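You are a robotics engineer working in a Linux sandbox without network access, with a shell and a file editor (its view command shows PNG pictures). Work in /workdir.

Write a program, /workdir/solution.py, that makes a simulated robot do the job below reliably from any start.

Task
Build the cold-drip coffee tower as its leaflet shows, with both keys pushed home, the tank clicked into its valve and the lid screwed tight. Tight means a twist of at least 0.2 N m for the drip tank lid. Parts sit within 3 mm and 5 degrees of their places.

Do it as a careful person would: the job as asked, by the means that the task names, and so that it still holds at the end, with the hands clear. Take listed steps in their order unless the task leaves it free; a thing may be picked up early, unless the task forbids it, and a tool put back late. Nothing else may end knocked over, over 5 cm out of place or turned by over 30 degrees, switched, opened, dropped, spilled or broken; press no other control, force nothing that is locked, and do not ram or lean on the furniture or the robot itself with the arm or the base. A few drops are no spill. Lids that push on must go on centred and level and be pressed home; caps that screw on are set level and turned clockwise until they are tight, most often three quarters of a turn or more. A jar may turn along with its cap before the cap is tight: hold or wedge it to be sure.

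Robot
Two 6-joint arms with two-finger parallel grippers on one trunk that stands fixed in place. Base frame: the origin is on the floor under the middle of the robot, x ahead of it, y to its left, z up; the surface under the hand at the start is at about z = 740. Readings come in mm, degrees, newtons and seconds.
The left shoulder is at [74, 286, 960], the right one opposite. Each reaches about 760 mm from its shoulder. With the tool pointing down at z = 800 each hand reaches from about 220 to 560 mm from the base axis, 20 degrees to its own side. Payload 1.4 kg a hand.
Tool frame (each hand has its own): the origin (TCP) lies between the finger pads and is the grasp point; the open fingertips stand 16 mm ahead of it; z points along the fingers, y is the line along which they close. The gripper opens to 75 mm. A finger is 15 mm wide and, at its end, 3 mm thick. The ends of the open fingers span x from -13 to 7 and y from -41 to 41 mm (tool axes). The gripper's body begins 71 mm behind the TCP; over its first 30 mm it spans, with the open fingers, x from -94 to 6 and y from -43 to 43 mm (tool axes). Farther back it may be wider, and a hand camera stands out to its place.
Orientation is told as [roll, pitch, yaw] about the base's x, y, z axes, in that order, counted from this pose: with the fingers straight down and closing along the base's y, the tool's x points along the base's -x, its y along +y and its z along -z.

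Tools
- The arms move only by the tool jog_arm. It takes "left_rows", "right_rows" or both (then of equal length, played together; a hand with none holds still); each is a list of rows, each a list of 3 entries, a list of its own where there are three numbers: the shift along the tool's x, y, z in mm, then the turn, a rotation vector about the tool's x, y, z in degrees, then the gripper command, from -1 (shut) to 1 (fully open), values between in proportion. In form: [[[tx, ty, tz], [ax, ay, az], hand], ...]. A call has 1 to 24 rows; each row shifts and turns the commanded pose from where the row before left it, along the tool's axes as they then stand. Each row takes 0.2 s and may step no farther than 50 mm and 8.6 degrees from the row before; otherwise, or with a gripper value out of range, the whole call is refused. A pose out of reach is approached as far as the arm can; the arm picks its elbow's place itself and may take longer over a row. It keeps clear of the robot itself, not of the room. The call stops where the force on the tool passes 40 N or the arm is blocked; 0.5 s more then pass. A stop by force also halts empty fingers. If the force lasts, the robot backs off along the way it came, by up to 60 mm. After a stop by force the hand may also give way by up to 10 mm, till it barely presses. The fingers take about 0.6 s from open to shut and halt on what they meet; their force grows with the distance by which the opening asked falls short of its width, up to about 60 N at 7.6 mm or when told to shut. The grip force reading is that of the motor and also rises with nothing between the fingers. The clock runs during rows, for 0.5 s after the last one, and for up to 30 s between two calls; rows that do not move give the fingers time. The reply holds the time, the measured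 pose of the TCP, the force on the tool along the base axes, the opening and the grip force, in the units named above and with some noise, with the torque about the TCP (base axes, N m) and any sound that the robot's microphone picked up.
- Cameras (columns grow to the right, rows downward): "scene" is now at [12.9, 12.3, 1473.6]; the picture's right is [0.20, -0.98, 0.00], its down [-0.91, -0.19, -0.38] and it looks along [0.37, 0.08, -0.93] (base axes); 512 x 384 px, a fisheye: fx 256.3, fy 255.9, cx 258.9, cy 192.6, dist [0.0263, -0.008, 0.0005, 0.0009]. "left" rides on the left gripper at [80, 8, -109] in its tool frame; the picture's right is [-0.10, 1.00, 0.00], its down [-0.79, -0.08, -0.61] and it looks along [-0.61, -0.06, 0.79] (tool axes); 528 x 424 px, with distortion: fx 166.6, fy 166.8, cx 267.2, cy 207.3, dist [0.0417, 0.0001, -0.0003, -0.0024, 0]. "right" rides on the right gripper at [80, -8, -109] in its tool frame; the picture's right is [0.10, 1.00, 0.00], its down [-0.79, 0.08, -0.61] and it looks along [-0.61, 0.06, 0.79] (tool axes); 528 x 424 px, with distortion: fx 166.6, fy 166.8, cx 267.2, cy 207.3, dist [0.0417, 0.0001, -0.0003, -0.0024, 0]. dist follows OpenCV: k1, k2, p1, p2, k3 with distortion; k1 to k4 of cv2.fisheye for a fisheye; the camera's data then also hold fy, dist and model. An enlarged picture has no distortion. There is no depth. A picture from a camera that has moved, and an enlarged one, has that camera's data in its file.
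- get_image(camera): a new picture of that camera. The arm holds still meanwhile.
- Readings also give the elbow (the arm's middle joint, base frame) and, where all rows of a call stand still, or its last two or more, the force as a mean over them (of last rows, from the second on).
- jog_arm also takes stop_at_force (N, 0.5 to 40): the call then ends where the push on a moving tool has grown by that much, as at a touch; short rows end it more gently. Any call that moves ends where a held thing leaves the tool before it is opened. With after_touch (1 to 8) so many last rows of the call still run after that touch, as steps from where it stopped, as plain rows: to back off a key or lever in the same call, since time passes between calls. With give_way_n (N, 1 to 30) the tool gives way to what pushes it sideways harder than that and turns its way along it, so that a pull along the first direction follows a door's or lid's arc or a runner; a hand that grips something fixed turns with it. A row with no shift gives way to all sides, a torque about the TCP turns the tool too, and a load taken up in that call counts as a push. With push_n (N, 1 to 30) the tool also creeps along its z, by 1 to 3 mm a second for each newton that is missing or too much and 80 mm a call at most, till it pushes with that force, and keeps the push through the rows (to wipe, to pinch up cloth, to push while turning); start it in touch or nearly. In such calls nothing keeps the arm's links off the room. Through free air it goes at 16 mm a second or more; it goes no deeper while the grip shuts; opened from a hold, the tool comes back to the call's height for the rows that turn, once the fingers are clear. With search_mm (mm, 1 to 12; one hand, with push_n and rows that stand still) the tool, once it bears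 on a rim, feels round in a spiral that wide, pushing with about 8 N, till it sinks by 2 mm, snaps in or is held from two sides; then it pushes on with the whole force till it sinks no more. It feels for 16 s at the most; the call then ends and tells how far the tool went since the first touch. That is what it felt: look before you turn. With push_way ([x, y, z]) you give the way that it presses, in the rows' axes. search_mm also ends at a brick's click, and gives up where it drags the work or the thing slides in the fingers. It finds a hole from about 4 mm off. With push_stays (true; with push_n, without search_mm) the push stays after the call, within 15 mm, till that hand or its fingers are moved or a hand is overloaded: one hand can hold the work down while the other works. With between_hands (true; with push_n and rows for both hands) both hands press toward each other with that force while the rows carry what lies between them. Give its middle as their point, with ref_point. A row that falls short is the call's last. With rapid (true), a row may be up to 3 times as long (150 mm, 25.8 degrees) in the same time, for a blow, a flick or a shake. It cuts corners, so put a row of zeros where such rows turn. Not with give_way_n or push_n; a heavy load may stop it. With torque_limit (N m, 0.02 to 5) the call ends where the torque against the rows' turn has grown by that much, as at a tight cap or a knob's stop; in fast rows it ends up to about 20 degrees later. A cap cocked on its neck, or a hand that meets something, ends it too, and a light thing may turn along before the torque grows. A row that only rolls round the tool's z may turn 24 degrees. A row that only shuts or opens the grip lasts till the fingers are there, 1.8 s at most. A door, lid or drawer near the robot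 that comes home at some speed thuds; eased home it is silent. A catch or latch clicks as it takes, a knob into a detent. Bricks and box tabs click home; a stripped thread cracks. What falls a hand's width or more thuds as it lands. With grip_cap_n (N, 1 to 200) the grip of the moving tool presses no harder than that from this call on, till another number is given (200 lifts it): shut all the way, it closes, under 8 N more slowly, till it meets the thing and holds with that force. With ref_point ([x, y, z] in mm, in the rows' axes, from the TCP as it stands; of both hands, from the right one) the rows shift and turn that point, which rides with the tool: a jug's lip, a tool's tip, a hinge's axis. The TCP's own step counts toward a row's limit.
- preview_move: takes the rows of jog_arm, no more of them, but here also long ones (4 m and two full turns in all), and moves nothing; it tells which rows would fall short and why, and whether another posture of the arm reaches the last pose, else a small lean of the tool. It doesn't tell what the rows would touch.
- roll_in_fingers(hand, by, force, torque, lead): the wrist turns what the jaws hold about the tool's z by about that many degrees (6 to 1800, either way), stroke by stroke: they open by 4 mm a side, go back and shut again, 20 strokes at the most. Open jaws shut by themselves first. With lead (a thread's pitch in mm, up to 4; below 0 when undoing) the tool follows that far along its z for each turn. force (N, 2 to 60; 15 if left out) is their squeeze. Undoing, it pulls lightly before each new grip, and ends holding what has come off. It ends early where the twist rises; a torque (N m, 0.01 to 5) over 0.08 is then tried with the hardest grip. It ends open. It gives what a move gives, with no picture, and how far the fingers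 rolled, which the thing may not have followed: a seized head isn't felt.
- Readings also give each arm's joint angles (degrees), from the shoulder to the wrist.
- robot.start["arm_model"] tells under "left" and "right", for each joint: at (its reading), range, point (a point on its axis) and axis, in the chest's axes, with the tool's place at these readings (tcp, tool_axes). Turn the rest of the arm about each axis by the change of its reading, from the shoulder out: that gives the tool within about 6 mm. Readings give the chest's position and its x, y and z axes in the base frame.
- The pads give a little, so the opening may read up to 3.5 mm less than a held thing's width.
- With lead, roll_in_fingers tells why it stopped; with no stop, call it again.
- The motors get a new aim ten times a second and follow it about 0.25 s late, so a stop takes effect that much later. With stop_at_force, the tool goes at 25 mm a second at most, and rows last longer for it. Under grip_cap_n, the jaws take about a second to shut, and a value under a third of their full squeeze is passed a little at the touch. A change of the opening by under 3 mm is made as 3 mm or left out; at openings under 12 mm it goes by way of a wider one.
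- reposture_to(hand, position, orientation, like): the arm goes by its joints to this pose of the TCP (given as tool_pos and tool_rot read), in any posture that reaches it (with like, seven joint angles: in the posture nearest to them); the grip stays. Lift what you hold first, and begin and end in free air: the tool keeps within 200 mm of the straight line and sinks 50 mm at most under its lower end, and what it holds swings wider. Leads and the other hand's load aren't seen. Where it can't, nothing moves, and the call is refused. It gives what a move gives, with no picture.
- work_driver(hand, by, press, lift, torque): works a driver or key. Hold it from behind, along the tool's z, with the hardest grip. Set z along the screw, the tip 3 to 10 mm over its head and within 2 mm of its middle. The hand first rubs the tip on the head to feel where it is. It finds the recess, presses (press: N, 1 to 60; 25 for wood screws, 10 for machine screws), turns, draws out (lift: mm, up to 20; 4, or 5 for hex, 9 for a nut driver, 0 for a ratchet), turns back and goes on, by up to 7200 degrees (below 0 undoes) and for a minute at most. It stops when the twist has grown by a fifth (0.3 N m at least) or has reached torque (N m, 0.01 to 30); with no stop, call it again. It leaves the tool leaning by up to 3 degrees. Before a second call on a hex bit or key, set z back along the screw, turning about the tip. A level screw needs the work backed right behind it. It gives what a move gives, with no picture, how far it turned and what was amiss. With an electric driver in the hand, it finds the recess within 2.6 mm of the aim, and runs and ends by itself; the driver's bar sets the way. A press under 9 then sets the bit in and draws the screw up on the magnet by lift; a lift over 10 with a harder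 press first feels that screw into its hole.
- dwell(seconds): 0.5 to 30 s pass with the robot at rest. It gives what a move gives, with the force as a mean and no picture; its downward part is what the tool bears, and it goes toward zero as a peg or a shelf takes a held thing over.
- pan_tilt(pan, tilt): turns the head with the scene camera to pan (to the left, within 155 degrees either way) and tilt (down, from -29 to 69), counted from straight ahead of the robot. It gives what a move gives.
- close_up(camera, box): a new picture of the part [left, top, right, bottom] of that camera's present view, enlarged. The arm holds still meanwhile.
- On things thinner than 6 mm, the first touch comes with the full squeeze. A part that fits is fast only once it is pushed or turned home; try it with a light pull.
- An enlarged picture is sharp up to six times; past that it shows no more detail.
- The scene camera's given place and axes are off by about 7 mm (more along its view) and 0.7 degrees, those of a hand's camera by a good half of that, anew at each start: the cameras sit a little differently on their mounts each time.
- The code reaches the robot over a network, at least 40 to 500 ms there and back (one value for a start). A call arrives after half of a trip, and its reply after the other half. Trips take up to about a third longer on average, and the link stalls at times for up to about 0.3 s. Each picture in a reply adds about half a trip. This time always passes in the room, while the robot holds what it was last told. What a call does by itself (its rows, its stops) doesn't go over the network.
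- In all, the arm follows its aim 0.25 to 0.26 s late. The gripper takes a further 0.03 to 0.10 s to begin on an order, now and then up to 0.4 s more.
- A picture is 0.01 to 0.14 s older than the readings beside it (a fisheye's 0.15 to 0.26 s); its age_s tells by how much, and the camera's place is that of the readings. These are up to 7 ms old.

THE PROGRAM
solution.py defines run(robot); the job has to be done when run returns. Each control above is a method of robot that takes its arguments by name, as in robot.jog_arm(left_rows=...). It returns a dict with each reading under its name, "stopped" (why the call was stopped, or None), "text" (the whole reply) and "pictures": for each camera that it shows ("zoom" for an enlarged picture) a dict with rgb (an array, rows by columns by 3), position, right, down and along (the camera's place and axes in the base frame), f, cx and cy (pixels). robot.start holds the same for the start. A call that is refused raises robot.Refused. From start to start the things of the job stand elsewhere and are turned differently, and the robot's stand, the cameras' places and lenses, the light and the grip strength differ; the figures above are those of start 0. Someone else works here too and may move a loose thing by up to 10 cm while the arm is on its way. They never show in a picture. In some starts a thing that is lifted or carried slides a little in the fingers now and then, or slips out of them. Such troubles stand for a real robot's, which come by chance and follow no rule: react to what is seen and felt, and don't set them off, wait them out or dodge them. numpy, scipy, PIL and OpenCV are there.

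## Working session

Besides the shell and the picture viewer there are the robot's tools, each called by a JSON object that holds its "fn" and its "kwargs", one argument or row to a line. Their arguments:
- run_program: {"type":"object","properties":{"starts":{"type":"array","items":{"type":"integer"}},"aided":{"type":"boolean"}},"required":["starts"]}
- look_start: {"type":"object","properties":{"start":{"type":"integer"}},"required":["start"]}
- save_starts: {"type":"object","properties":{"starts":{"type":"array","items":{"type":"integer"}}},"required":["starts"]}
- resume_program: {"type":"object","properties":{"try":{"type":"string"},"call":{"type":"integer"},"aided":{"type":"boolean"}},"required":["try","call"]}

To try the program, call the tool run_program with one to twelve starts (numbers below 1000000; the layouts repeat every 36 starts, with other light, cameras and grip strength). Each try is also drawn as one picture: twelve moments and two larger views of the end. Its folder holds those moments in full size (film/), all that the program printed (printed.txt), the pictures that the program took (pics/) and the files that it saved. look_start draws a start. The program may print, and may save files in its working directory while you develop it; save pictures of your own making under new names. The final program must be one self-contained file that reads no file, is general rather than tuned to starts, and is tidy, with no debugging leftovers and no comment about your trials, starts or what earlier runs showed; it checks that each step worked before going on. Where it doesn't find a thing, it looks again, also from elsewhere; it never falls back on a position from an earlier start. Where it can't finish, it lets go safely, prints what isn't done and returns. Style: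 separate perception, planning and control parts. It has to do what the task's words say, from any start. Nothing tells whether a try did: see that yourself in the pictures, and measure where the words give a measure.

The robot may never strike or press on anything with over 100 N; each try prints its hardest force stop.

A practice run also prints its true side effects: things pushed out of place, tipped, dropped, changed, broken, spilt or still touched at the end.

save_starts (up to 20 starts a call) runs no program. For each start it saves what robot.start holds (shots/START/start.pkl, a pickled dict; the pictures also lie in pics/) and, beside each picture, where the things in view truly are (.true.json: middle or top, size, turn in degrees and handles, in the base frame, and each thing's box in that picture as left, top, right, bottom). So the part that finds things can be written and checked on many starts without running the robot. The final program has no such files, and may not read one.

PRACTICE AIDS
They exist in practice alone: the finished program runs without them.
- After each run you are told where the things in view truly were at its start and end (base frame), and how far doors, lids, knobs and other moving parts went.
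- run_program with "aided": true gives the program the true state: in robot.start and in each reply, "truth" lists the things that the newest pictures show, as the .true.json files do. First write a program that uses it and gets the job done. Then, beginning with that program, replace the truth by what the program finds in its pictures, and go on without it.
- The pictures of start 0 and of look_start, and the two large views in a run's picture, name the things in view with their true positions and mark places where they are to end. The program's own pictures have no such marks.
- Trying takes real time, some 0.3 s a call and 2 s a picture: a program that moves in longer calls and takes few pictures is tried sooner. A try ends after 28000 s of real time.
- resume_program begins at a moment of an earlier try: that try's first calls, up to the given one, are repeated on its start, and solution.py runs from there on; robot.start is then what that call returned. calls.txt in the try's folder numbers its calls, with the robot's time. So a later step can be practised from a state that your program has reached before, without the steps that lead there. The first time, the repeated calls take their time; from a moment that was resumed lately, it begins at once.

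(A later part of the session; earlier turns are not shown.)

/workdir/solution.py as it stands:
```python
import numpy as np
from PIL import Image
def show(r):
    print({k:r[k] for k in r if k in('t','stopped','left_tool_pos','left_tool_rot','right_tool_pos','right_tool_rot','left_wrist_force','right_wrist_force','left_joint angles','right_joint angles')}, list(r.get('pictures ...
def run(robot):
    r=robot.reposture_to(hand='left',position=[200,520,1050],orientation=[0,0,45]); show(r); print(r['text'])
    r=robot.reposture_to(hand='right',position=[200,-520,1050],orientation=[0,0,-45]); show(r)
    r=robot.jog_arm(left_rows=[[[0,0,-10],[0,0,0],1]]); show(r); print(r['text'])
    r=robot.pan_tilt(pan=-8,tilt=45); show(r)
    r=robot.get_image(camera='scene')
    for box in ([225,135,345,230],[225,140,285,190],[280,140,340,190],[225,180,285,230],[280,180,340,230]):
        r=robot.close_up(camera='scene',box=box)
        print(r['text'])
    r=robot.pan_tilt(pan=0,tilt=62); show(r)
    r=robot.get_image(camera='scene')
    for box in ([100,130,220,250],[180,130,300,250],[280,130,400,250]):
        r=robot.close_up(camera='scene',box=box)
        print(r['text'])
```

```bash
cd /workdir; cat > /tmp/a.py <<'EOF'
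import pickle, json, numpy as np
np.set_printoptions(precision=3,suppress=True,linewidth=200)
for s in range(20):
    d=pickle.load(open(f'shots/{s}/start.pkl','rb'))
    if s==0: print(d.keys()); print({k:v for k,v in d['pictures']['left'].items() if k!='rgb'})
    print(s,d['left_tool_pos'],d['right_tool_pos'],d['chest position'],d['head pan, tilt'],d['arm_model']['left']['point'][0],d['arm_model']['right']['point'][0], d['pictures']['scene']['f'],d['pictures']['left']['f'],d['pictures']['right']['f'],d['pictures']['left']['rgb'].shape)
for s in range(20):
    T={}
    for c in ('scene','left','right'):
        t=json.load(open(f'shots/{s}/pics/000_{c}.true.json'))['things']
        for x in t: T[(x['name'],tuple(x['centre']))]=x
    print('---',s)
    print('; '.join(f"{x['name'].split()[-1] if 'shelf' not in x['name'] else x['name'].split()[0]} {[int(v) for v in x['centre']]} {int(x['yaw'])} t{x['tilt']}" for x in T.values()))
EOF
python3 /tmp/a.py
```

```text
dict_keys(['stopped', 'text', 't', 'left_tool_pos', 'left_tool_rot', 'left_wrist_force', 'left_torque', 'left_opening', 'left_grasp_force', 'left_joint angles', 'left_elbow', 'right_tool_pos', 'right_tool_rot', 'right_wrist_force', 'right_torque', 'right_opening', 'right_grasp_force', 'right_joint angles', 'right_elbow', 'chest position', 'chest axes', 'head pan, tilt', 'pictures', 'arm_model'])
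{'position': array([ 188. ,   62.9, 1094. ]), 'right': array([ 0.099,  0.995, -0.002]), 'down': array([ 0.783, -0.077,  0.618]), 'along': array([ 0.615, -0.062, -0.786]), 'f': 166.6, 'cx': 267.2, 'cy': 207.3, 'fy': 166.8, 'dist': array([ 0.042,  0.   , -0.   , -0.002,  0.   ]), 'model': 'radial', 'age_s': 0.128}
0 [268.7, 54.6, 985.1] [279.2, -183.6, 1015.2] [0.2, -0.1, 959.9] [11.7, 67.8] [60.0, 300.0, -40.9] [60.0, -300.0, -40.9] 256.3 166.6 166.6 (424, 528, 3)
1 [297.4, 152.5, 1000.0] [273.8, -446.0, 960.9] [0.0, -0.1, 960.1] [26.6, 62.7] [60.0, 300.0, -40.9] [60.0, -300.0, -40.9] 256.3 166.6 166.6 (424, 528, 3)
2 [309.9, 123.8, 961.3] [294.5, -157.7, 1008.8] [0.1, 0.0, 960.0] [-10.0, 53.8] [60.0, 300.0, -40.9] [60.0, -300.0, -40.9] 256.3 166.6 166.6 (424, 528, 3)
3 [259.8, 88.3, 1018.1] [344.6, -192.7, 960.7] [0.0, 0.2, 960.0] [1.1, 50.1] [60.0, 300.0, -40.9] [60.0, -300.0, -40.9] 256.3 166.6 166.6 (424, 528, 3)
4 [272.9, 20.8, 962.1] [315.3, -237.2, 1012.6] [0.0, -0.1, 960.1] [-21.8, 68.8] [60.0, 300.0, -40.9] [60.0, -300.0, -40.9] 256.3 166.6 166.6 (424, 528, 3)
5 [271.3, 36.2, 995.3] [347.6, -274.3, 961.8] [-0.0, -0.1, 960.0] [6.3, 53.1] [60.0, 300.0, -40.9] [60.0, -300.0, -40.9] 256.3 166.6 166.6 (424, 528, 3)
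6 [267.2, 63.0, 962.3] [299.8, -147.6, 999.4] [-0.0, -0.1, 959.9] [-18.6, 68.8] [60.0, 300.0, -40.9] [60.0, -300.0, -40.9] 256.3 166.6 166.6 (424, 528, 3)
7 [255.4, 472.4, 961.6] [269.6, -455.9, 961.1] [-0.0, 0.1, 960.1] [-14.2, 41.8] [60.0, 300.0, -40.9] [60.0, -300.0, -40.9] 256.3 166.6 166.6 (424, 528, 3)
8 [314.8, 233.6, 964.1] [294.4, -410.5, 957.6] [0.0, -0.1, 959.9] [29.2, 51.8] [60.0, 300.0, -40.9] [60.0, -300.0, -40.9] 256.3 166.6 166.6 (424, 528, 3)
9 [291.7, 158.6, 1000.6] [322.3, -86.2, 960.3] [0.0, 0.2, 960.0] [4.1, 65.2] [60.0, 300.0, -40.9] [60.0, -300.0, -40.9] 256.3 166.6 166.6 (424, 528, 3)
10 [320.0, 103.8, 960.5] [236.5, -497.3, 960.3] [-0.0, -0.1, 960.0] [11.5, 42.9] [60.0, 300.0, -40.9] [60.0, -300.0, -40.9] 256.3 166.6 166.6 (424, 528, 3)
11 [314.6, 111.3, 962.4] [254.6, -472.4, 961.2] [0.1, 0.1, 960.0] [14.8, 68.8] [60.0, 300.0, -40.9] [60.0, -300.0, -40.9] 256.3 166.6 166.6 (424, 528, 3)
12 [300.1, 139.5, 1010.9] [303.7, -138.9, 961.2] [-0.0, 0.1, 960.1] [-12.0, 68.8] [60.0, 300.0, -40.9] [60.0, -300.0, -40.9] 256.3 166.6 166.6 (424, 528, 3)
13 [352.1, 178.8, 960.8] [265.3, -458.8, 960.1] [-0.1, 0.1, 960.0] [-7.0, 53.1] [60.0, 300.0, -40.9] [60.0, -300.0, -40.9] 256.3 166.6 166.6 (424, 528, 3)
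14 [344.4, 194.0, 960.5] [267.5, -456.1, 958.9] [0.1, 0.1, 959.8] [-13.6, 68.8] [60.0, 300.0, -40.9] [60.0, -300.0, -40.9] 256.3 166.6 166.6 (424, 528, 3)
15 [309.3, 124.7, 1002.8] [261.1, -464.1, 960.3] [0.1, 0.0, 959.9] [11.1, 45.4] [60.0, 300.0, -40.9] [60.0, -300.0, -40.9] 256.3 166.6 166.6 (424, 528, 3)
16 [339.1, 198.2, 960.9] [286.4, -423.9, 987.0] [-0.0, 0.1, 960.1] [-2.4, 44.8] [60.0, 300.0, -40.9] [60.0, -300.0, -40.9] 256.3 166.6 166.6 (424, 528, 3)
17 [299.7, 144.3, 987.9] [352.4, -177.4, 960.5] [-0.1, 0.1, 960.0] [14.0, 58.6] [60.0, 300.0, -40.9] [60.0, -300.0, -40.9] 256.3 166.6 166.6 (424, 528, 3)
18 [273.9, 2.3, 962.6] [287.2, -270.2, 1010.7] [-0.0, 0.0, 960.1] [-23.0, 58.9] [60.0, 300.0, -40.9] [60.0, -300.0, -40.9] 256.3 166.6 166.6 (424, 528, 3)
19 [265.1, 63.4, 962.1] [317.9, -232.3, 961.0] [-0.0, -0.1, 959.9] [-16.8, 68.8] [60.0, 300.0, -40.9] [60.0, -300.0, -40.9] 256.3 166.6 166.6 (424, 528, 3)
--- 0
base [423, 50, 752] -102 t0; upright [498, 222, 754] -84 t90; key [268, 73, 751] -132 t0; upright [489, 309, 754] -84 t90; key [299, -306, 751] -90 t0; wide [465, 399, 753] 6 t0; narrow [585, 41, 745] 103 t0; carafe [452, -119, 776] -176 t0; funnel [262, -143, 749] -26 t0; chamber [421, -281, 780] 135 t0; filter [589, -154, 777] -10 t0; spreader [280, -29, 748] 138 t0; valve [548, -466, 762] 79 t0; tank [357, -170, 769] 179 t90; lid [414, -379, 747] -89 t0; block [540, -305, 749] -90 t0
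--- 1
base [383, 145, 752] 83 t0; upright [431, 324, 754] -86 t90; key [249, 312, 751] -136 t0; upright [425, 412, 754] -86 t90; key [283, 195, 751] -87 t0; wide [405, 502, 753] 4 t0; narrow [600, 56, 745] -87 t0; carafe [493, -109, 776] -85 t0; funnel [361, -54, 749] -95 t0; chamber [577, -151, 785] -82 t0; filter [421, -337, 777] 52 t0; spreader [263, 21, 748] -101 t0; valve [503, -363, 762] -35 t0; tank [342, -185, 769] 78 t90; lid [513, 8, 747] 31 t0; railing [285, -470, 764] -90 t0
--- 2
base [380, -25, 752] -90 t0; upright [424, 151, 754] -99 t90; key [192, -31, 751] -92 t0; upright [438, 238, 754] -99 t90; key [428, -174, 751] -46 t0; wide [438, 331, 753] -9 t0; narrow [576, 19, 745] 7 t0; carafe [263, -220, 776] 128 t0; funnel [247, -112, 749] -148 t0; chamber [610, -193, 780] -63 t0; filter [362, -252, 777] 46 t0; spreader [400, -508, 748] -87 t0; valve [499, -181, 762] -16 t0; tank [387, -361, 769] -128 t90; lid [262, -321, 747] 50 t0; rest [422, 246, 744] -99 t0
--- 3
base [509, 34, 752] -109 t0; upright [523, 229, 754] -90 t90; key [352, 53, 751] 92 t0; upright [523, 317, 754] -90 t90; key [312, -175, 751] -46 t0; wide [509, 409, 753] 0 t0; narrow [521, -138, 745] 6 t0; carafe [720, 25, 776] 106 t0; funnel [304, -63, 749] -117 t0; chamber [645, -220, 780] 86 t0; filter [483, -218, 777] -153 t0; spreader [402, -231, 748] -107 t0; valve [631, -337, 762] -12 t0; tank [465, -415, 769] 59 t90; lid [320, -348, 747] 113 t0; block [590, -305, 749] -90 t0
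--- 4
base [430, -75, 752] -90 t0; upright [436, 128, 754] -84 t90; key [316, -384, 751] 97 t0; upright [427, 215, 754] -84 t90; key [253, 104, 751] -174 t0; wide [404, 305, 753] 6 t0; narrow [612, -80, 745] 145 t0; carafe [255, -359, 776] 6 t0; funnel [370, -302, 749] 146 t0; chamber [414, -445, 780] 121 t0; filter [282, -116, 777] 100 t0; spreader [269, -212, 748] 179 t0; valve [636, -221, 762] -92 t0; tank [616, -409, 769] -45 t90; lid [502, -237, 747] 86 t0; rest [410, 219, 744] -84 t0
--- 5
base [430, -17, 752] 4 t0; upright [395, 123, 754] -95 t90; key [378, -296, 751] 99 t0; upright [403, 211, 754] -95 t90; key [283, -48, 751] 172 t0; wide [398, 304, 753] -5 t0; narrow [667, -25, 745] -129 t0; carafe [276, -177, 776] -120 t0; funnel [531, -180, 749] -91 t0; chamber [466, -545, 780] 137 t0; filter [417, -363, 777] 98 t0; spreader [342, -393, 748] -95 t0; valve [335, -539, 762] -139 t0; tank [410, -176, 769] -167 t90; lid [460, -272, 747] 179 t0; block [540, -405, 749] -90 t0
--- 6
base [380, -25, 752] -90 t0; upright [364, 149, 754] -97 t90; key [277, -207, 751] -37 t0; upright [375, 237, 754] -97 t90; key [230, 27, 751] -164 t0; wide [372, 330, 753] -7 t0; narrow [581, -2, 745] 10 t0; carafe [244, -124, 776] 167 t0; funnel [527, -108, 749] -115 t0; chamber [239, -321, 780] -38 t0; filter [372, -327, 777] -57 t0; spreader [401, -180, 748] -65 t0; valve [566, -200, 762] -77 t0; tank [461, -500, 769] -27 t90; lid [264, -416, 747] 106 t0; rest [359, 245, 744] -97 t0
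--- 7
base [426, 100, 752] -96 t0; upright [444, 267, 754] -95 t90; key [461, -147, 751] -85 t0; upright [451, 355, 754] -95 t90; key [468, -71, 751] 58 t0; wide [445, 448, 753] -5 t0; narrow [690, 138, 745] 112 t0; carafe [559, -8, 776] 135 t0; funnel [339, -223, 749] 54 t0; chamber [521, -186, 780] -165 t0; filter [425, -239, 777] -145 t0; spreader [405, -329, 748] 170 t0; valve [561, -378, 762] 22 t0; tank [685, -174, 769] -3 t90; lid [354, -121, 747] -21 t0; railing [335, -520, 764] -90 t0
--- 8
base [463, 155, 752] -86 t0; upright [433, 318, 754] -88 t90; key [325, 119, 751] -70 t0; upright [429, 406, 754] -88 t90; key [361, 15, 751] -96 t0; wide [411, 497, 753] 2 t0; narrow [725, 125, 745] -139 t0; carafe [601, -30, 776] 176 t0; funnel [342, -81, 749] 149 t0; chamber [586, 75, 780] -32 t0; filter [327, -160, 777] 155 t0; spreader [459, -36, 748] -13 t0; valve [519, -133, 762] 128 t0; tank [482, -333, 769] -111 t90; lid [436, -221, 747] -2 t0; railing [335, -470, 764] -90 t0
--- 9
base [430, 75, 752] -90 t0; upright [447, 285, 754] -90 t90; key [547, 144, 751] -156 t0; upright [446, 373, 754] -90 t90; key [549, 66, 751] 77 t0; wide [431, 465, 753] 0 t0; narrow [658, 139, 745] -81 t0; carafe [559, -60, 776] 110 t0; funnel [292, 122, 749] 143 t0; chamber [297, -305, 780] 91 t0; filter [461, -82, 777] -64 t0; spreader [283, -32, 748] -145 t0; valve [368, -200, 762] -154 t0; tank [606, -196, 769] 152 t90; lid [408, -338, 747] -112 t0; block [540, -255, 749] -90 t0
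--- 10
base [523, -22, 752] -93 t0; upright [552, 175, 754] -84 t90; key [410, -148, 751] 2 t0; upright [544, 262, 754] -84 t90; key [393, -83, 751] -2 t0; wide [521, 352, 753] 6 t0; narrow [699, 40, 745] 171 t0; carafe [540, -238, 776] 27 t0; funnel [382, 70, 749] 171 t0; chamber [523, -350, 780] -38 t0; filter [376, -350, 777] 167 t0; spreader [380, -264, 748] 67 t0; valve [701, -464, 762] -121 t0; tank [677, -132, 769] 117 t90; lid [526, -454, 747] 155 t0; railing [385, -620, 764] -90 t0
--- 11
base [434, 28, 752] -7 t0; upright [454, 160, 754] -92 t90; key [410, -102, 751] 176 t0; upright [457, 248, 754] -92 t90; key [348, -173, 751] -147 t0; wide [445, 340, 753] -2 t0; narrow [617, -55, 745] -70 t0; carafe [660, -215, 776] -162 t0; funnel [511, -215, 749] -89 t0; chamber [491, -95, 780] -180 t0; filter [476, -301, 777] 5 t0; spreader [376, -356, 748] -77 t0; valve [686, -312, 762] -138 t0; tank [509, -476, 770] 128 t91; lid [390, -257, 747] 135 t0; railing [335, -620, 764] -90 t0
--- 12
base [518, 34, 752] -98 t0; upright [533, 224, 754] -78 t90; key [348, 196, 751] -39 t0; upright [515, 310, 754] -78 t90; key [354, 91, 751] 99 t0; wide [482, 397, 753] 12 t0; narrow [708, 88, 745] 159 t0; carafe [662, -87, 776] -73 t0; funnel [377, -45, 749] 27 t0; chamber [713, -270, 780] 96 t0; filter [459, -144, 777] -88 t0; spreader [377, -181, 748] -26 t0; valve [407, -353, 762] 15 t0; tank [530, -409, 769] 96 t90; lid [547, -231, 747] -86 t0; rest [498, 312, 744] -78 t0
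--- 13
base [530, 75, 752] -90 t0; upright [567, 277, 754] -80 t90; key [365, 28, 751] -166 t0; upright [551, 363, 754] -80 t90; key [542, 200, 751] -174 t0; wide [521, 451, 753] 10 t0; narrow [632, 81, 745] 92 t0; carafe [634, -93, 776] -100 t0; funnel [481, -80, 749] -100 t0; chamber [711, -362, 780] 102 t0; filter [508, -269, 777] 95 t0; spreader [394, -152, 748] 9 t0; valve [713, -145, 762] 136 t0; tank [500, -226, 769] 86 t90; lid [513, -362, 747] 147 t0; railing [385, -520, 764] -90 t0
--- 14
base [500, 48, 752] -104 t0; upright [449, 225, 754] -89 t90; key [639, -88, 751] -93 t0; upright [447, 313, 754] -89 t90; key [295, -214, 751] 100 t0; wide [431, 405, 753] 1 t0; narrow [679, 142, 745] -81 t0; carafe [568, -137, 776] 136 t0; funnel [345, 33, 749] -132 t0; chamber [694, -210, 780] -92 t0; filter [329, -104, 777] 3 t0; spreader [339, -342, 748] -97 t0; valve [348, -227, 762] -127 t0; tank [479, -387, 769] -21 t90; lid [484, -268, 747] 20 t0; railing [335, -570, 764] -90 t0
--- 15
base [428, 43, 752] -91 t0; upright [412, 224, 754] -83 t90; key [279, 34, 751] 28 t0; upright [402, 312, 754] -83 t90; key [469, -255, 751] 77 t0; wide [377, 401, 753] 7 t0; narrow [600, 30, 745] -146 t0; carafe [524, -123, 776] 101 t0; funnel [381, -150, 749] 161 t0; chamber [626, -201, 780] -178 t0; filter [440, -322, 777] -69 t0; spreader [327, -388, 748] -171 t0; valve [284, -242, 762] -74 t0; tank [606, -370, 769] 145 t90; lid [430, -429, 747] -95 t0; railing [285, -570, 764] -90 t0
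--- 16
base [470, 139, 752] -96 t0; upright [475, 323, 754] -91 t90; key [299, 83, 751] -5 t0; upright [476, 411, 754] -91 t90; key [299, 140, 751] 95 t0; wide [464, 503, 753] -1 t0; narrow [591, 165, 745] -90 t0; carafe [677, 48, 776] -58 t0; funnel [369, -18, 749] -35 t0; chamber [515, -185, 780] -112 t0; filter [681, -164, 777] 73 t0; spreader [541, -36, 748] 135 t0; valve [415, -136, 762] 58 t0; tank [685, -336, 769] 112 t90; lid [460, -282, 747] 75 t0; railing [335, -470, 764] -90 t0
--- 17
base [430, 25, 752] -90 t0; upright [369, 181, 754] -93 t90; key [297, -28, 751] 13 t0; upright [373, 269, 754] -93 t90; key [272, -138, 751] 104 t0; wide [363, 362, 753] -3 t0; narrow [592, 178, 745] 67 t0; carafe [341, -127, 776] -165 t0; funnel [283, -380, 749] -126 t0; chamber [361, -389, 780] -86 t0; filter [626, -99, 777] -9 t0; spreader [578, 10, 748] 154 t0; valve [465, -220, 762] 53 t0; tank [320, -239, 769] -154 t90; lid [448, -309, 747] 40 t0; rest [356, 276, 744] -93 t0
--- 18
base [435, -88, 752] -92 t0; upright [383, 120, 754] -88 t90; key [323, -129, 751] -133 t0; upright [380, 208, 754] -88 t90; key [372, -243, 751] -29 t0; wide [363, 300, 753] 2 t0; narrow [636, 21, 745] -163 t0; carafe [547, -158, 776] 180 t0; funnel [452, -271, 749] -9 t0; chamber [425, -542, 780] 88 t0; filter [606, -244, 777] -10 t0; spreader [298, -386, 748] 25 t0; valve [637, -426, 762] -154 t0; tank [250, -236, 769] 148 t90; lid [438, -395, 747] -44 t0; rest [363, 214, 744] -88 t0
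--- 19
base [439, -25, 752] -87 t0; upright [501, 182, 754] -91 t90; key [604, -42, 751] 72 t0; upright [502, 270, 754] -91 t90; key [324, 107, 751] -134 t0; wide [488, 362, 753] -1 t0; narrow [545, -10, 745] -91 t0; carafe [414, -416, 776] -169 t0; funnel [343, -199, 749] -109 t0; chamber [589, -298, 780] 53 t0; filter [606, -145, 777] -72 t0; spreader [507, -195, 748] 88 t0; valve [610, -426, 762] 144 t0; tank [305, -351, 769] 138 t90; lid [421, -323, 747] -38 t0; block [540, -355, 749] -90 t0
```

```bash
mkdir -p /workdir/dev && cd /workdir; cat > /tmp/a.py <<'EOF'
import pickle, json, numpy as np
from scipy.spatial.transform import Rotation as Ro
np.set_printoptions(precision=3,suppress=True,linewidth=200)
def home(m, q):
    P=[np.array(p) for p in m['point']];A=[np.array(a) for a in m['axis']]
    R=np.eye(3);t=np.zeros(3);out=[]
    for i in range(7):
        if i==2: continue
        p=R@P[i]+t;a=R@A[i];out.append((p,a))
        Ri=Ro.from_rotvec(a*np.radians(q[i]-m['at'][i])).as_matrix()
        R=Ri@R;t=Ri@(t-p)+p
    return out,R@np.array(m['tcp'])+t,R@np.array(m['tool_axes']).T
for s in (0,1,7):
    d=pickle.load(open(f'shots/{s}/start.pkl','rb'))
    for h in ('left','right'):
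        o,p,R=home(d['arm_model'][h],[0,0,0,90,90,90,0])
        print(s,h,[ (list(np.round(a,1)),list(np.round(b,3))) for a,b in o].__str__().replace('np.float64',''),p,R.ravel())
EOF
python3 /tmp/a.py
```

```text
0 left [([(60.0), (300.0), (-40.9)], [(0.0), (0.0), (-1.0)]), ([(80.0), (300.0), (-0.0)], [(-0.0), (1.0), (0.0)]), ([(80.0), (300.0), (264.0)], [(-0.0), (1.0), (-0.0)]), ([(325.0), (300.0), (324.0)], [(-0.0), (1.0), (-0.0)]), ([(364.5), (300.0), (250.0)], [(1.0), (0.0), (-0.0)]), ([(325.0), (300.0), (214.7)], [(0.0), (-0.0), (1.0)])] [281.036 300.017  83.641] [-1. -0. -0. -0.  1.  0.  0.  0. -1.]
0 right [([(60.0), (-300.0), (-40.9)], [(0.0), (0.0), (1.0)]), ([(80.0), (-299.9), (0.0)], [(-0.0), (1.0), (0.0)]), ([(80.0), (-300.0), (264.0)], [(-0.0), (1.0), (0.0)]), ([(325.0), (-300.0), (324.0)], [(-0.0), (1.0), (0.0)]), ([(364.5), (-300.0), (250.0)], [(-1.0), (-0.0), (0.0)]), ([(325.0), (-300.0), (214.7)], [(-0.0), (0.0), (-1.0)])] [ 280.984 -299.951   83.714] [-1. -0. -0. -0.  1.  0.  0.  0. -1.]
1 left [([(60.0), (300.0), (-40.9)], [(0.0), (0.0), (-1.0)]), ([(80.0), (300.0), (0.0)], [(-0.0), (1.0), (0.0)]), ([(79.9), (300.0), (264.0)], [(-0.0), (1.0), (0.0)]), ([(324.9), (300.0), (324.0)], [(-0.0), (1.0), (0.0)]), ([(364.5), (300.0), (250.0)], [(1.0), (0.0), (0.0)]), ([(325.0), (300.0), (214.7)], [(-0.0), (-0.0), (1.0)])] [280.972 299.998  83.703] [-1.  0.  0.  0.  1.  0. -0.  0. -1.]
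1 right [([(60.0), (-300.0), (-40.9)], [(0.0), (0.0), (1.0)]), ([(80.0), (-300.0), (0.0)], [(0.0), (1.0), (0.0)]), ([(79.9), (-299.9), (264.0)], [(0.0), (1.0), (-0.0)]), ([(325.0), (-300.0), (324.0)], [(0.0), (1.0), (-0.0)]), ([(364.5), (-300.0), (250.0)], [(-1.0), (0.0), (0.0)]), ([(325.0), (-300.0), (214.7)], [(-0.0), (0.0), (-1.0)])] [ 280.934 -300.051   83.714] [-1.  0. -0.  0.  1.  0.  0.  0. -1.]
7 left [([(60.0), (300.0), (-40.9)], [(0.0), (0.0), (-1.0)]), ([(79.9), (300.0), (0.0)], [(0.0), (1.0), (0.0)]), ([(80.0), (300.0), (264.0)], [(0.0), (1.0), (-0.0)]), ([(325.0), (300.0), (324.0)], [(0.0), (1.0), (0.0)]), ([(364.5), (300.0), (250.0)], [(1.0), (-0.0), (-0.0)]), ([(325.0), (300.0), (214.7)], [(0.0), (-0.0), (1.0)])] [281.016 300.029  83.676] [-1. -0. -0.  0.  1.  0.  0.  0. -1.]
7 right [([(60.0), (-300.0), (-40.9)], [(0.0), (0.0), (1.0)]), ([(80.0), (-300.0), (0.0)], [(-0.0), (1.0), (0.0)]), ([(79.9), (-300.0), (264.0)], [(-0.0), (1.0), (0.0)]), ([(325.0), (-300.0), (324.1)], [(-0.0), (1.0), (-0.0)]), ([(364.5), (-300.0), (250.0)], [(-1.0), (0.0), (-0.0)]), ([(325.0), (-300.0), (214.8)], [(0.0), (0.0), (-1.0)])] [ 280.959 -299.953   83.685] [-1.  0.  0.  0.  1.  0. -0.  0. -1.]
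```

```bash
cd /workdir/dev; cat > kin.py <<'EOF'
import numpy as np
from scipy.spatial.transform import Rotation

DOWN = np.diag([-1.0, 1.0, -1.0])
SIDE = {'left': 1.0, 'right': -1.0}
Q_LO = np.array([-148.0, -88.0, 2.0, -88.0, 2.0, -118.0])
Q_HI = np.array([173.0, 118.0, 175.0, 88.0, 178.0, 118.0])
UPPER, FORE, FORE_UP, WRIST, HAND, HAND_OFF = 264.0, 245.0, 60.0, 74.0, 166.3, 44.0

def unit(v):
    v = np.asarray(v, float)
    return v / np.linalg.norm(v)
def rot(v):
    return Rotation.from_rotvec(np.radians(np.asarray(v, float))).as_matrix()
def rotvec(R):
    return np.degrees(Rotation.from_matrix(R).as_rotvec())
def rx(a): return rot([a, 0, 0])
def ry(a): return rot([0, a, 0])
def rz(a): return rot([0, 0, a])
def from_rpy(rpy):
    return Rotation.from_euler('xyz', rpy, degrees=True).as_matrix() @ DOWN
def to_rpy(R):
    return Rotation.from_matrix(R @ DOWN.T).as_euler('xyz', degrees=True)
def wrap(a):
    return (a + 180.0) % 360.0 - 180.0

def fk(hand, q, links=False):
    s = SIDE[hand]
    R1 = rz(-s * q[0])
    shoulder = np.array([60.0, 300.0 * s, 960.0]) + R1 @ [20.0, 0, 0]
    R2 = R1 @ ry(q[1])
    elbow = shoulder + R2 @ [0, 0, UPPER]
    R3 = R2 @ ry(q[2] - 90)
    w1 = elbow + R3 @ [FORE, 0, FORE_UP]
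    R4 = R3 @ ry(q[3] - 90)
    w2 = w1 + R4 @ [0, 0, -WRIST]
    R6 = R4 @ rx(s * (q[4] - 90)) @ rz(s * q[5])
    p = w2 + R6 @ [-HAND_OFF, 0, -HAND]
    if links:
        return p, R6 @ DOWN, (shoulder, elbow, w1, w2)
    return p, R6 @ DOWN

def ik(hand, p, R):
    s = SIDE[hand]
    w2 = np.asarray(p, float) - R @ [HAND_OFF, 0, HAND]
    d = w2 - [60.0, 300.0 * s, 960.0]
    az = np.degrees(np.arctan2(d[1], d[0]))
    M = rz(-az) @ R @ DOWN.T
    pitch = np.degrees(np.arctan2(M[0, 2], M[2, 2]))
    side = np.degrees(np.arcsin(np.clip(-M[1, 2], -1, 1)))
    roll = np.degrees(np.arctan2(M[1, 0], M[1, 1]))
    r = np.hypot(d[0], d[1]) - 20 + WRIST * np.sin(np.radians(pitch))
    h = d[2] + WRIST * np.cos(np.radians(pitch))
    L, F = np.hypot(r, h), np.hypot(FORE, FORE_UP)
    c = (L * L - UPPER ** 2 - F * F) / (2 * UPPER * F)
    if abs(c) > 1:
        return None
    bend = np.arccos(c)
    q2 = np.degrees(np.arctan2(r, h) - np.arctan2(F * np.sin(bend), UPPER + F * np.cos(bend)))
    q3 = np.degrees(bend + np.arctan2(FORE_UP, FORE))
    return np.array([-s * az, q2, q3, wrap(pitch - q2 - q3 + 180), 90 + s * side, s * roll])
def margin(hand, p, R):
    q = ik(hand, p, R)
    if q is None: return -99.0
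    return float(min((q - Q_LO).min(), (Q_HI - q).min(), q[2] - 25))
EOF
cat > /tmp/a.py <<'EOF'
import sys; sys.path.insert(0,'/workdir/dev')
from kin import *
import pickle
np.set_printoptions(precision=2,suppress=True,linewidth=200)
for s in (0,1,7):
    d=pickle.load(open(f'/workdir/shots/{s}/start.pkl','rb'))
    for h in ('left','right'):
        q=np.delete(d[h+'_joint angles'],2)
        p,R=fk(h,q); print(p,d[h+'_tool_pos'],to_rpy(R),d[h+'_tool_rot'],ik(h,p,R)-q)
print(ik('left',[200,520,1050],from_rpy([0,0,45])))
for z in (750,800,850,900,950,1000,1050,1100,1150):
  for yaw in (0,90,180):
    xs=[x for x in range(100,900,5) if margin('left',[x,300,z],from_rpy([0,0,yaw]))>0 or (yaw==180 and ik('left',[x,300,z],from_rpy([0,0,yaw])) is not None)]
    print(z,yaw,(xs[0],xs[-1]) if xs else None)
for pitch in (-20,-45,-70,-90):
  for z in (750,800,900,1000,1100,1200):
    xs=[x for x in range(100,900,5) if margin('left',[x,300,z],from_rpy([0,pitch,0]))>0 ]
    print(pitch,z,(xs[0],xs[-1]) if xs else None)
EOF
python3 /tmp/a.py
```

```text
[268.36  54.62 985.34] [268.7, 54.6, 985.1] [-0.14 -0.43 -0.1 ] [-0.1, -0.4, -0.1] [-0. -0.  0.  0.  0. -0.]
[ 279.51 -183.62 1015.39] [279.2, -183.6, 1015.2] [ 0.26 -0.1  -0.1 ] [0.2, 0.0, -0.1] [-0.  0. -0.  0.  0. -0.]
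[ 297.44  152.67 1000.  ] [297.4, 152.5, 1000.0] [ 0.27 -0.14 -0.1 ] [0.3, -0.1, -0.1] [ 0. -0.  0. -0.  0.  0.]
[ 273.9  -446.53  961.12] [273.8, -446.0, 960.9] [-0.79  0.44 -0.  ] [-0.7, 0.5, 0.0] [ 0.  0. -0. -0.  0.  0.]
[255.27 471.82 961.59] [255.4, 472.4, 961.6] [ 0.86 -0.01  0.1 ] [0.9, 0.0, 0.1] [ 0. -0.  0.  0.  0.  0.]
[ 269.66 -455.77  960.82] [269.6, -455.9, 961.1] [-0.86 -0.07 -0.3 ] [-0.9, -0.1, -0.3] [ 0. -0. -0.  0.  0.  0.]
[-55.73   9.03  78.73  92.25  90.   -10.73]
750 0 (120, 545)
750 90 (150, 590)
750 180 (100, 635)
800 0 (100, 540)
800 90 (100, 585)
800 180 (100, 630)
850 0 (100, 530)
850 90 (100, 575)
850 180 (100, 620)
900 0 (100, 510)
900 90 (100, 555)
900 180 (100, 605)
950 0 (100, 475)
950 90 (120, 515)
950 180 (100, 585)
1000 0 (155, 410)
1000 90 (190, 455)
1000 180 (100, 555)
1050 0 None
1050 90 None
1050 180 (100, 520)
1100 0 None
1100 90 None
1100 180 (100, 470)
1150 0 None
1150 90 None
1150 180 (100, 405)
-20 750 (200, 630)
-20 800 (150, 625)
-20 900 (100, 600)
-20 1000 (120, 550)
-20 1100 (250, 425)
-20 1200 None
-45 750 (305, 730)
-45 800 (295, 730)
-45 900 (175, 710)
-45 1000 (150, 670)
-45 1100 (150, 600)
-45 1200 (230, 480)
-70 750 (480, 795)
-70 800 (430, 800)
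-70 900 (350, 800)
-70 1000 (230, 775)
-70 1100 (205, 730)
-70 1200 (205, 650)
-90 750 (645, 805)
-90 800 (625, 820)
-90 900 (525, 830)
-90 1000 (300, 825)
-90 1100 (240, 795)
-90 1200 (230, 745)
```

```bash
cd /workdir; cat dev/kin.py > solution.py; cat >> solution.py <<'EOF'
def show(r):
    print({k:r[k] for k in r if k in('t','stopped','left_tool_pos','left_tool_rot','right_tool_pos','right_tool_rot','left_wrist_force','right_wrist_force','left_joint angles','right_joint angles')}, list(r.get('pictures',{})))
def run(robot):
    r=robot.reposture_to(hand='left',position=[170,560,980],orientation=[0,0,60]); show(r); print(r['text'])
    r=robot.reposture_to(hand='right',position=[170,-560,980],orientation=[0,0,-60]); show(r)
    r=robot.jog_arm(left_rows=[[[0,0,-10],[0,0,0],1]]); show(r); print(r['text'])
    r=robot.pan_tilt(pan=-8,tilt=45); show(r)
    r=robot.get_image(camera='scene')
    for box in ([225,135,345,230],[225,140,285,190],[280,140,340,190],[225,180,285,230],[280,180,340,230]):
        r=robot.close_up(camera='scene',box=box)
        print(r['text'])
    r=robot.pan_tilt(pan=0,tilt=62); show(r)
    r=robot.get_image(camera='scene')
    for box in ([100,130,220,250],[180,130,300,250],[280,130,400,250]):
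        r=robot.close_up(camera='scene',box=box)
        print(r['text'])
EOF
```

```text
(no output)
```

{"fn": "run_program", "kwargs": {
  "starts": [0],
  "aided": true
}}

```text
start 0: the program ran to its end; ended at 10 s after 15 calls; force stops 0; side effects: none; picture: runs/004_start0/film.png
truly, at the start (base frame, mm): coffee tower base middle [423.0, 50.0, 752.0], turned -102.0 degrees; stepped upright middle [498.0, 222.0, 754.0], turned -84.0 degrees; tusk key middle [268.0, 73.0, 751.0], turned -132.0 degrees; stepped upright middle [489.0, 309.0, 754.0], turned -84.0 degrees; tusk key middle [299.0, -306.0, 751.0], turned -90.0 degrees; wide shelf middle [465.0, 399.0, 753.0], turned 6.0 degrees; narrow shelf middle [585.0, 41.0, 745.0], turned 103.0 degrees; coffee carafe middle [452.0, -119.0, 776.0], turned -176.0 degrees; carafe funnel middle [262.0, -143.0, 749.0], turned -26.0 degrees; grounds chamber middle [421.0, -281.0, 780.0], turned 135.0 degrees; mesh filter middle [589.0, -154.0, 777.0], turned -10.0 degrees; drip spreader middle [280.0, -29.0, 748.0], turned 138.0 degrees; drip valve middle [548.0, -466.0, 762.0], turned 79.0 degrees; drip tank middle [357.0, -170.0, 769.0], turned 179.0 degrees; drip tank lid middle [414.0, -379.0, 747.0], turned -89.0 degrees; draining block middle [540.0, -305.0, 749.0], turned -90.0 degrees
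truly, at the end (base frame, mm): coffee tower base middle [423.0, 50.0, 752.0], turned -102.0 degrees; stepped upright middle [498.0, 222.0, 754.0], turned -84.0 degrees; tusk key middle [268.0, 73.0, 751.0], turned -132.0 degrees; stepped upright middle [489.0, 309.0, 754.0], turned -84.0 degrees; tusk key middle [299.0, -306.0, 751.0], turned -90.0 degrees; wide shelf middle [465.0, 399.0, 753.0], turned 6.0 degrees; narrow shelf middle [585.0, 41.0, 745.0], turned 103.0 degrees; coffee carafe middle [452.0, -119.0, 776.0], turned -176.0 degrees; carafe funnel middle [262.0, -143.0, 749.0], turned -26.0 degrees; grounds chamber middle [421.0, -281.0, 780.0], turned 135.0 degrees; mesh filter middle [589.0, -154.0, 777.0], turned -10.0 degrees; drip spreader middle [280.0, -29.0, 748.0], turned 138.0 degrees; drip valve middle [548.0, -466.0, 762.0], turned 79.0 degrees; drip tank middle [357.0, -170.0, 769.0], turned 179.0 degrees; drip tank lid middle [414.0, -379.0, 747.0], turned -89.0 degrees; biscuit railing middle [285.0, -570.0, 764.0], turned -90.0 degrees
ool_pos': [170.3, -560.3, 980.7], 'right_tool_rot': [-0.5, -0.2, -60.0], 'right_wrist_force': [0.0, 2.4, -1.2], 'right_joint angles': [-65.9, 11.6, 0.0, 91.6, 76.5, 90.4, -5.9]} []
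{'stopped': None, 't': 4.8, 'left_tool_pos': [169.8, 560.8, 988.5], 'left_tool_rot': [0.3, 0.2, 59.9], 'left_wrist_force': [0.0, -1.4, -1.2], 'left_joint angles': [-66.0, 12.1, 0.0, 89.3, 78.8, 90.4, -6.1], 'right_tool_pos': [170.0, -560.4, 980.6], 'right_tool_rot': [-0.5, -0.2, -60.0], 'right_wrist_force': [-0.4, 0.5, -0.4], 'right_joint angles': [-66.0, 11.6, 0.0, 91.6, 76.5, 90.5, -6.0]} []
t: 4.8
left_tool_pos: [169.8, 560.8, 988.5]
left_tool_rot: [0.3, 0.2, 59.9]
left_wrist_force: [0.0, -1.4, -1.2]
left_torque: [0.0, -0.01, -0.01]
left_opening: 74.9
left_grasp_force: 0.0
left_joint angles: [-66.0, 12.1, 0.0, 89.3, 78.8, 90.4, -6.1]
left_elbow: [91.1, 369.0, 1218.0]
right_tool_pos: [170.0, -560.4, 980.6]
right_tool_rot: [-0.5, -0.2, -60.0]
right_wrist_force: [-0.4, 0.5, -0.4]
right_torque: [-0.01, 0.02, -0.03]
right_opening: 74.9
right_grasp_force: 0.1
right_joint angles: [-66.0, 11.6, 0.0, 91.6, 76.5, 90.5, -6.0]
right_elbow: [89.8, -367.1, 1219.0]
left joints allow a turn about the tool's z of: [110.0, -130.0]
chest position: [0.2, -0.1, 959.9]
chest axes: [[1.0, 0.0, 0.0], [0.0, 1.0, 0.0], [0.0, 0.0, 1.0]]
head pan, tilt: [11.7, 67.8]
{'stopped': None, 't': 6.2, 'left_tool_pos': [169.8, 561.0, 988.5], 'left_tool_rot': [0.3, 0.1, 59.9], 'left_wrist_force': [-0.4, -0.7, -1.2], 'left_joint angles': [-66.0, 12.0, 0.0, 89.3, 78.7, 90.4, -6.1], 'right_tool_pos': [170.0, -560.5, 980.6], 'right_tool_rot': [-0.5, -0.2, -60.0], 'right_wrist_force': [0.2, 1.2, -0.3], 'right_joint angles': [-66.0, 11.6, 0.0, 91.6, 76.5, 90.5, -6.0]} []
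4.09 times; it has an f, cx and cy of its own
7.45 times; it has an f, cx and cy of its own
7.45 times; it has an f, cx and cy of its own
7.45 times; it has an f, cx and cy of its own
7.45 times; it has an f, cx and cy of its own
{'stopped': None, 't': 9.0, 'left_tool_pos': [169.8, 561.0, 988.6], 'left_tool_rot': [0.3, 0.1, 59.9], 'left_wrist_force': [0.1, 0.1, 0.0], 'left_joint angles': [-66.0, 12.0, 0.0, 89.3, 78.7, 90.4, -6.1], 'right_tool_pos': [170.0, -560.5, 980.6], 'right_tool_rot': [-0.5, -0.2, -60.0], 'right_wrist_force': [0.5, 2.0, -0.5], 'right_joint angles': [-66.0, 11.6, 0.0, 91.6, 76.5, 90.5, -6.0]} []
3.51 times; it has an f, cx and cy of its own
4.06 times; it has an f, cx and cy of its own
3.71 times; it has an f, cx and cy of its own
```

```bash
cd /workdir; ls runs/004_start0/pics; cat > dev/mont.py <<'EOF'
import sys
from PIL import Image, ImageDraw
def mont(files,out,cols=3,scale=1.0,label=True):
    ims=[Image.open(f).convert('RGB') for f in files]
    ims=[i.resize((int(i.width*scale),int(i.height*scale)),Image.LANCZOS) for i in ims]
    w=max(i.width for i in ims);h=max(i.height for i in ims)
    rows=(len(ims)+cols-1)//cols
    M=Image.new('RGB',(w*cols,h*rows))
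    for k,i in enumerate(ims):
        M.paste(i,(k%cols*w,k//cols*h))
        if label: ImageDraw.Draw(M).text((k%cols*w+3,k//cols*h+3),files[k].split('/')[-1],fill=(255,255,0))
    M.save(out)
if __name__=='__main__':
    mont(sys.argv[4:],sys.argv[1],int(sys.argv[2]),float(sys.argv[3]))
EOF
python3 dev/mont.py /tmp/m.png 2 1.5 runs/004_start0/pics/00[789]_zoom.png runs/004_start0/pics/010_zoom.png
```

```text
000_left.json
000_left.png
000_right.json
000_right.png
000_scene.json
000_scene.png
006_scene.json
006_scene.png
007_zoom.json
007_zoom.png
008_zoom.json
008_zoom.png
009_zoom.json
009_zoom.png
010_zoom.json
010_zoom.png
011_zoom.json
011_zoom.png
013_scene.json
013_scene.png
014_zoom.json
014_zoom.png
015_zoom.json
015_zoom.png
016_zoom.json
016_zoom.png
```

View /tmp/m.png

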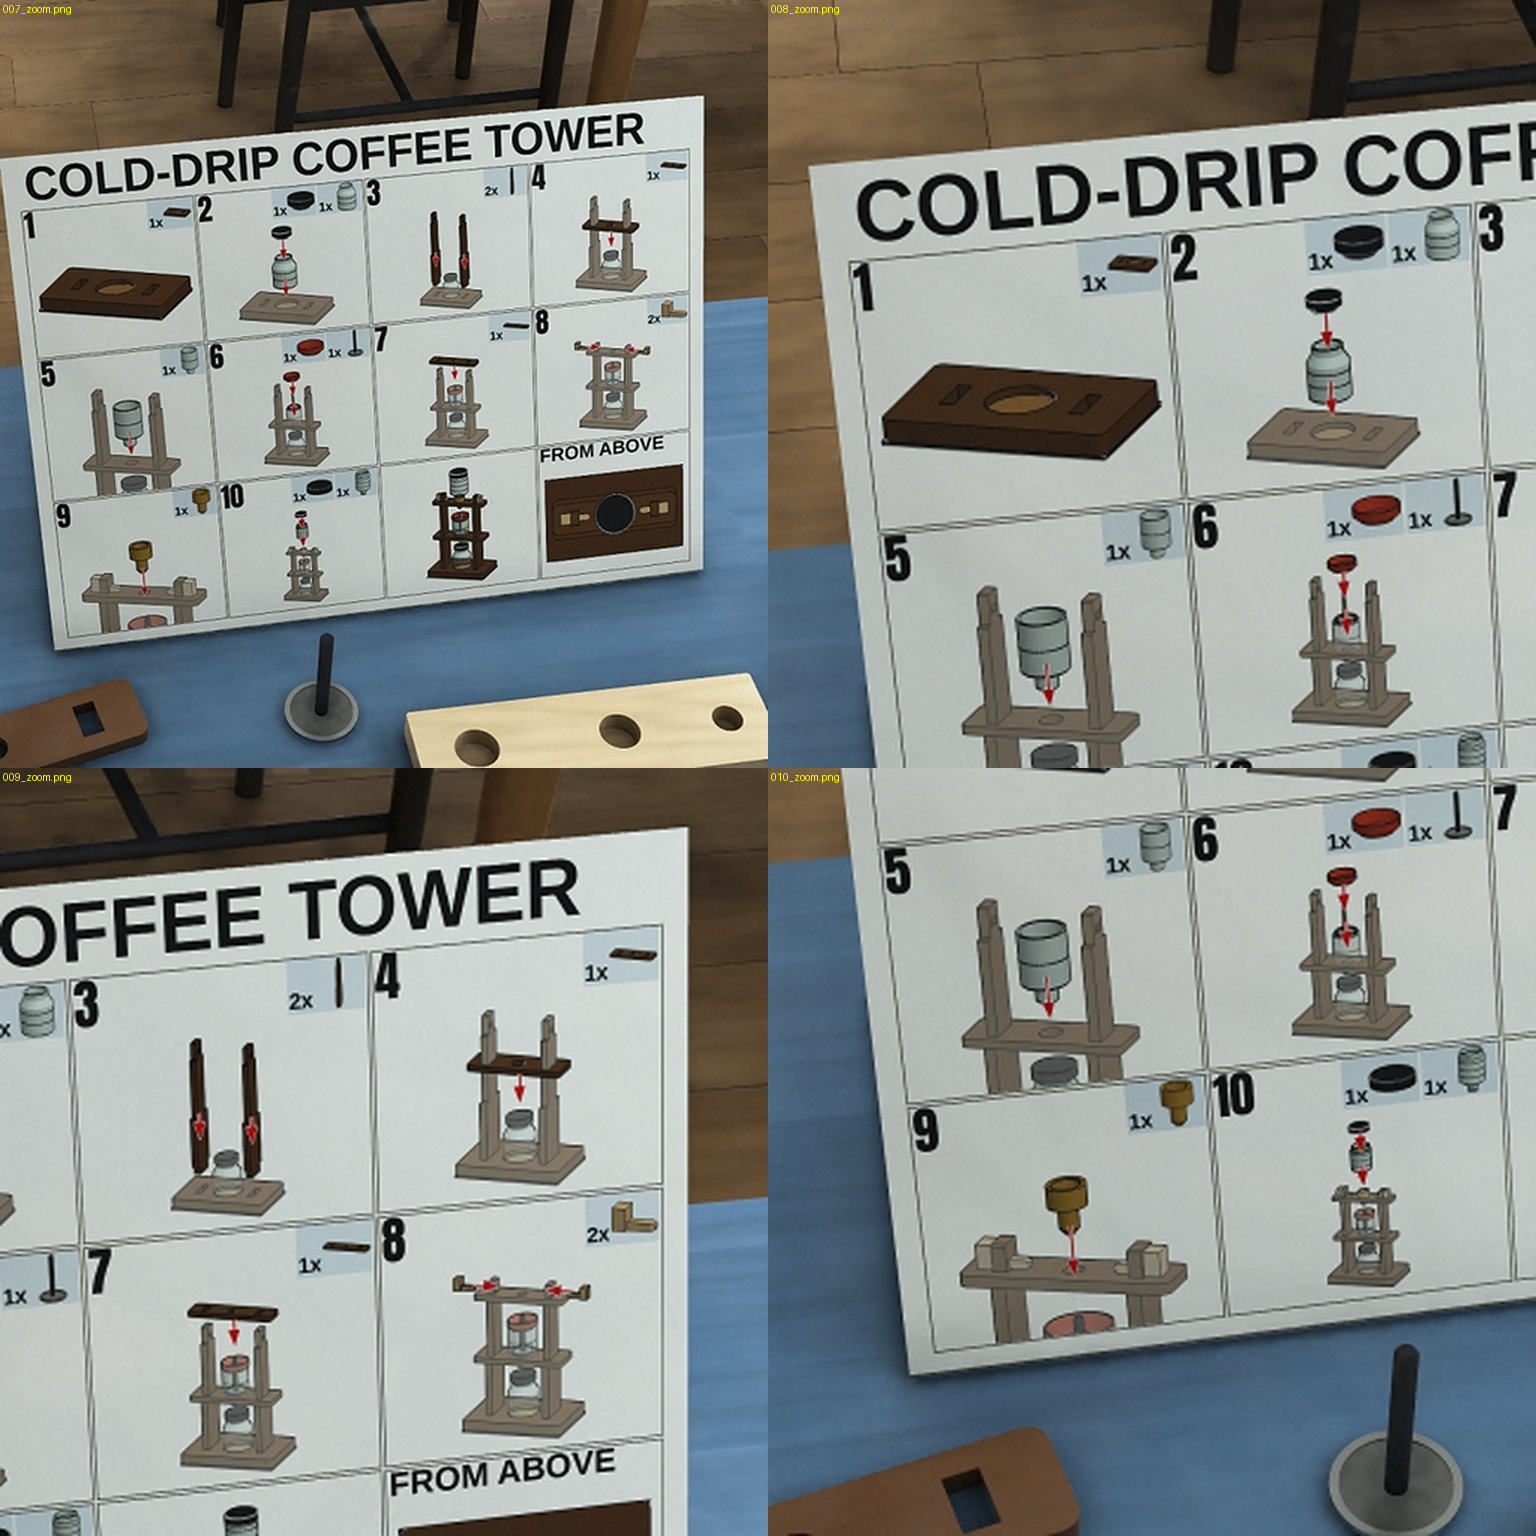

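```bash
cd /workdir; python3 dev/mont.py /tmp/m.png 2 1.5 runs/004_start0/pics/011_zoom.png runs/004_start0/pics/01[456]_zoom.png
```

```text
(no output)
```

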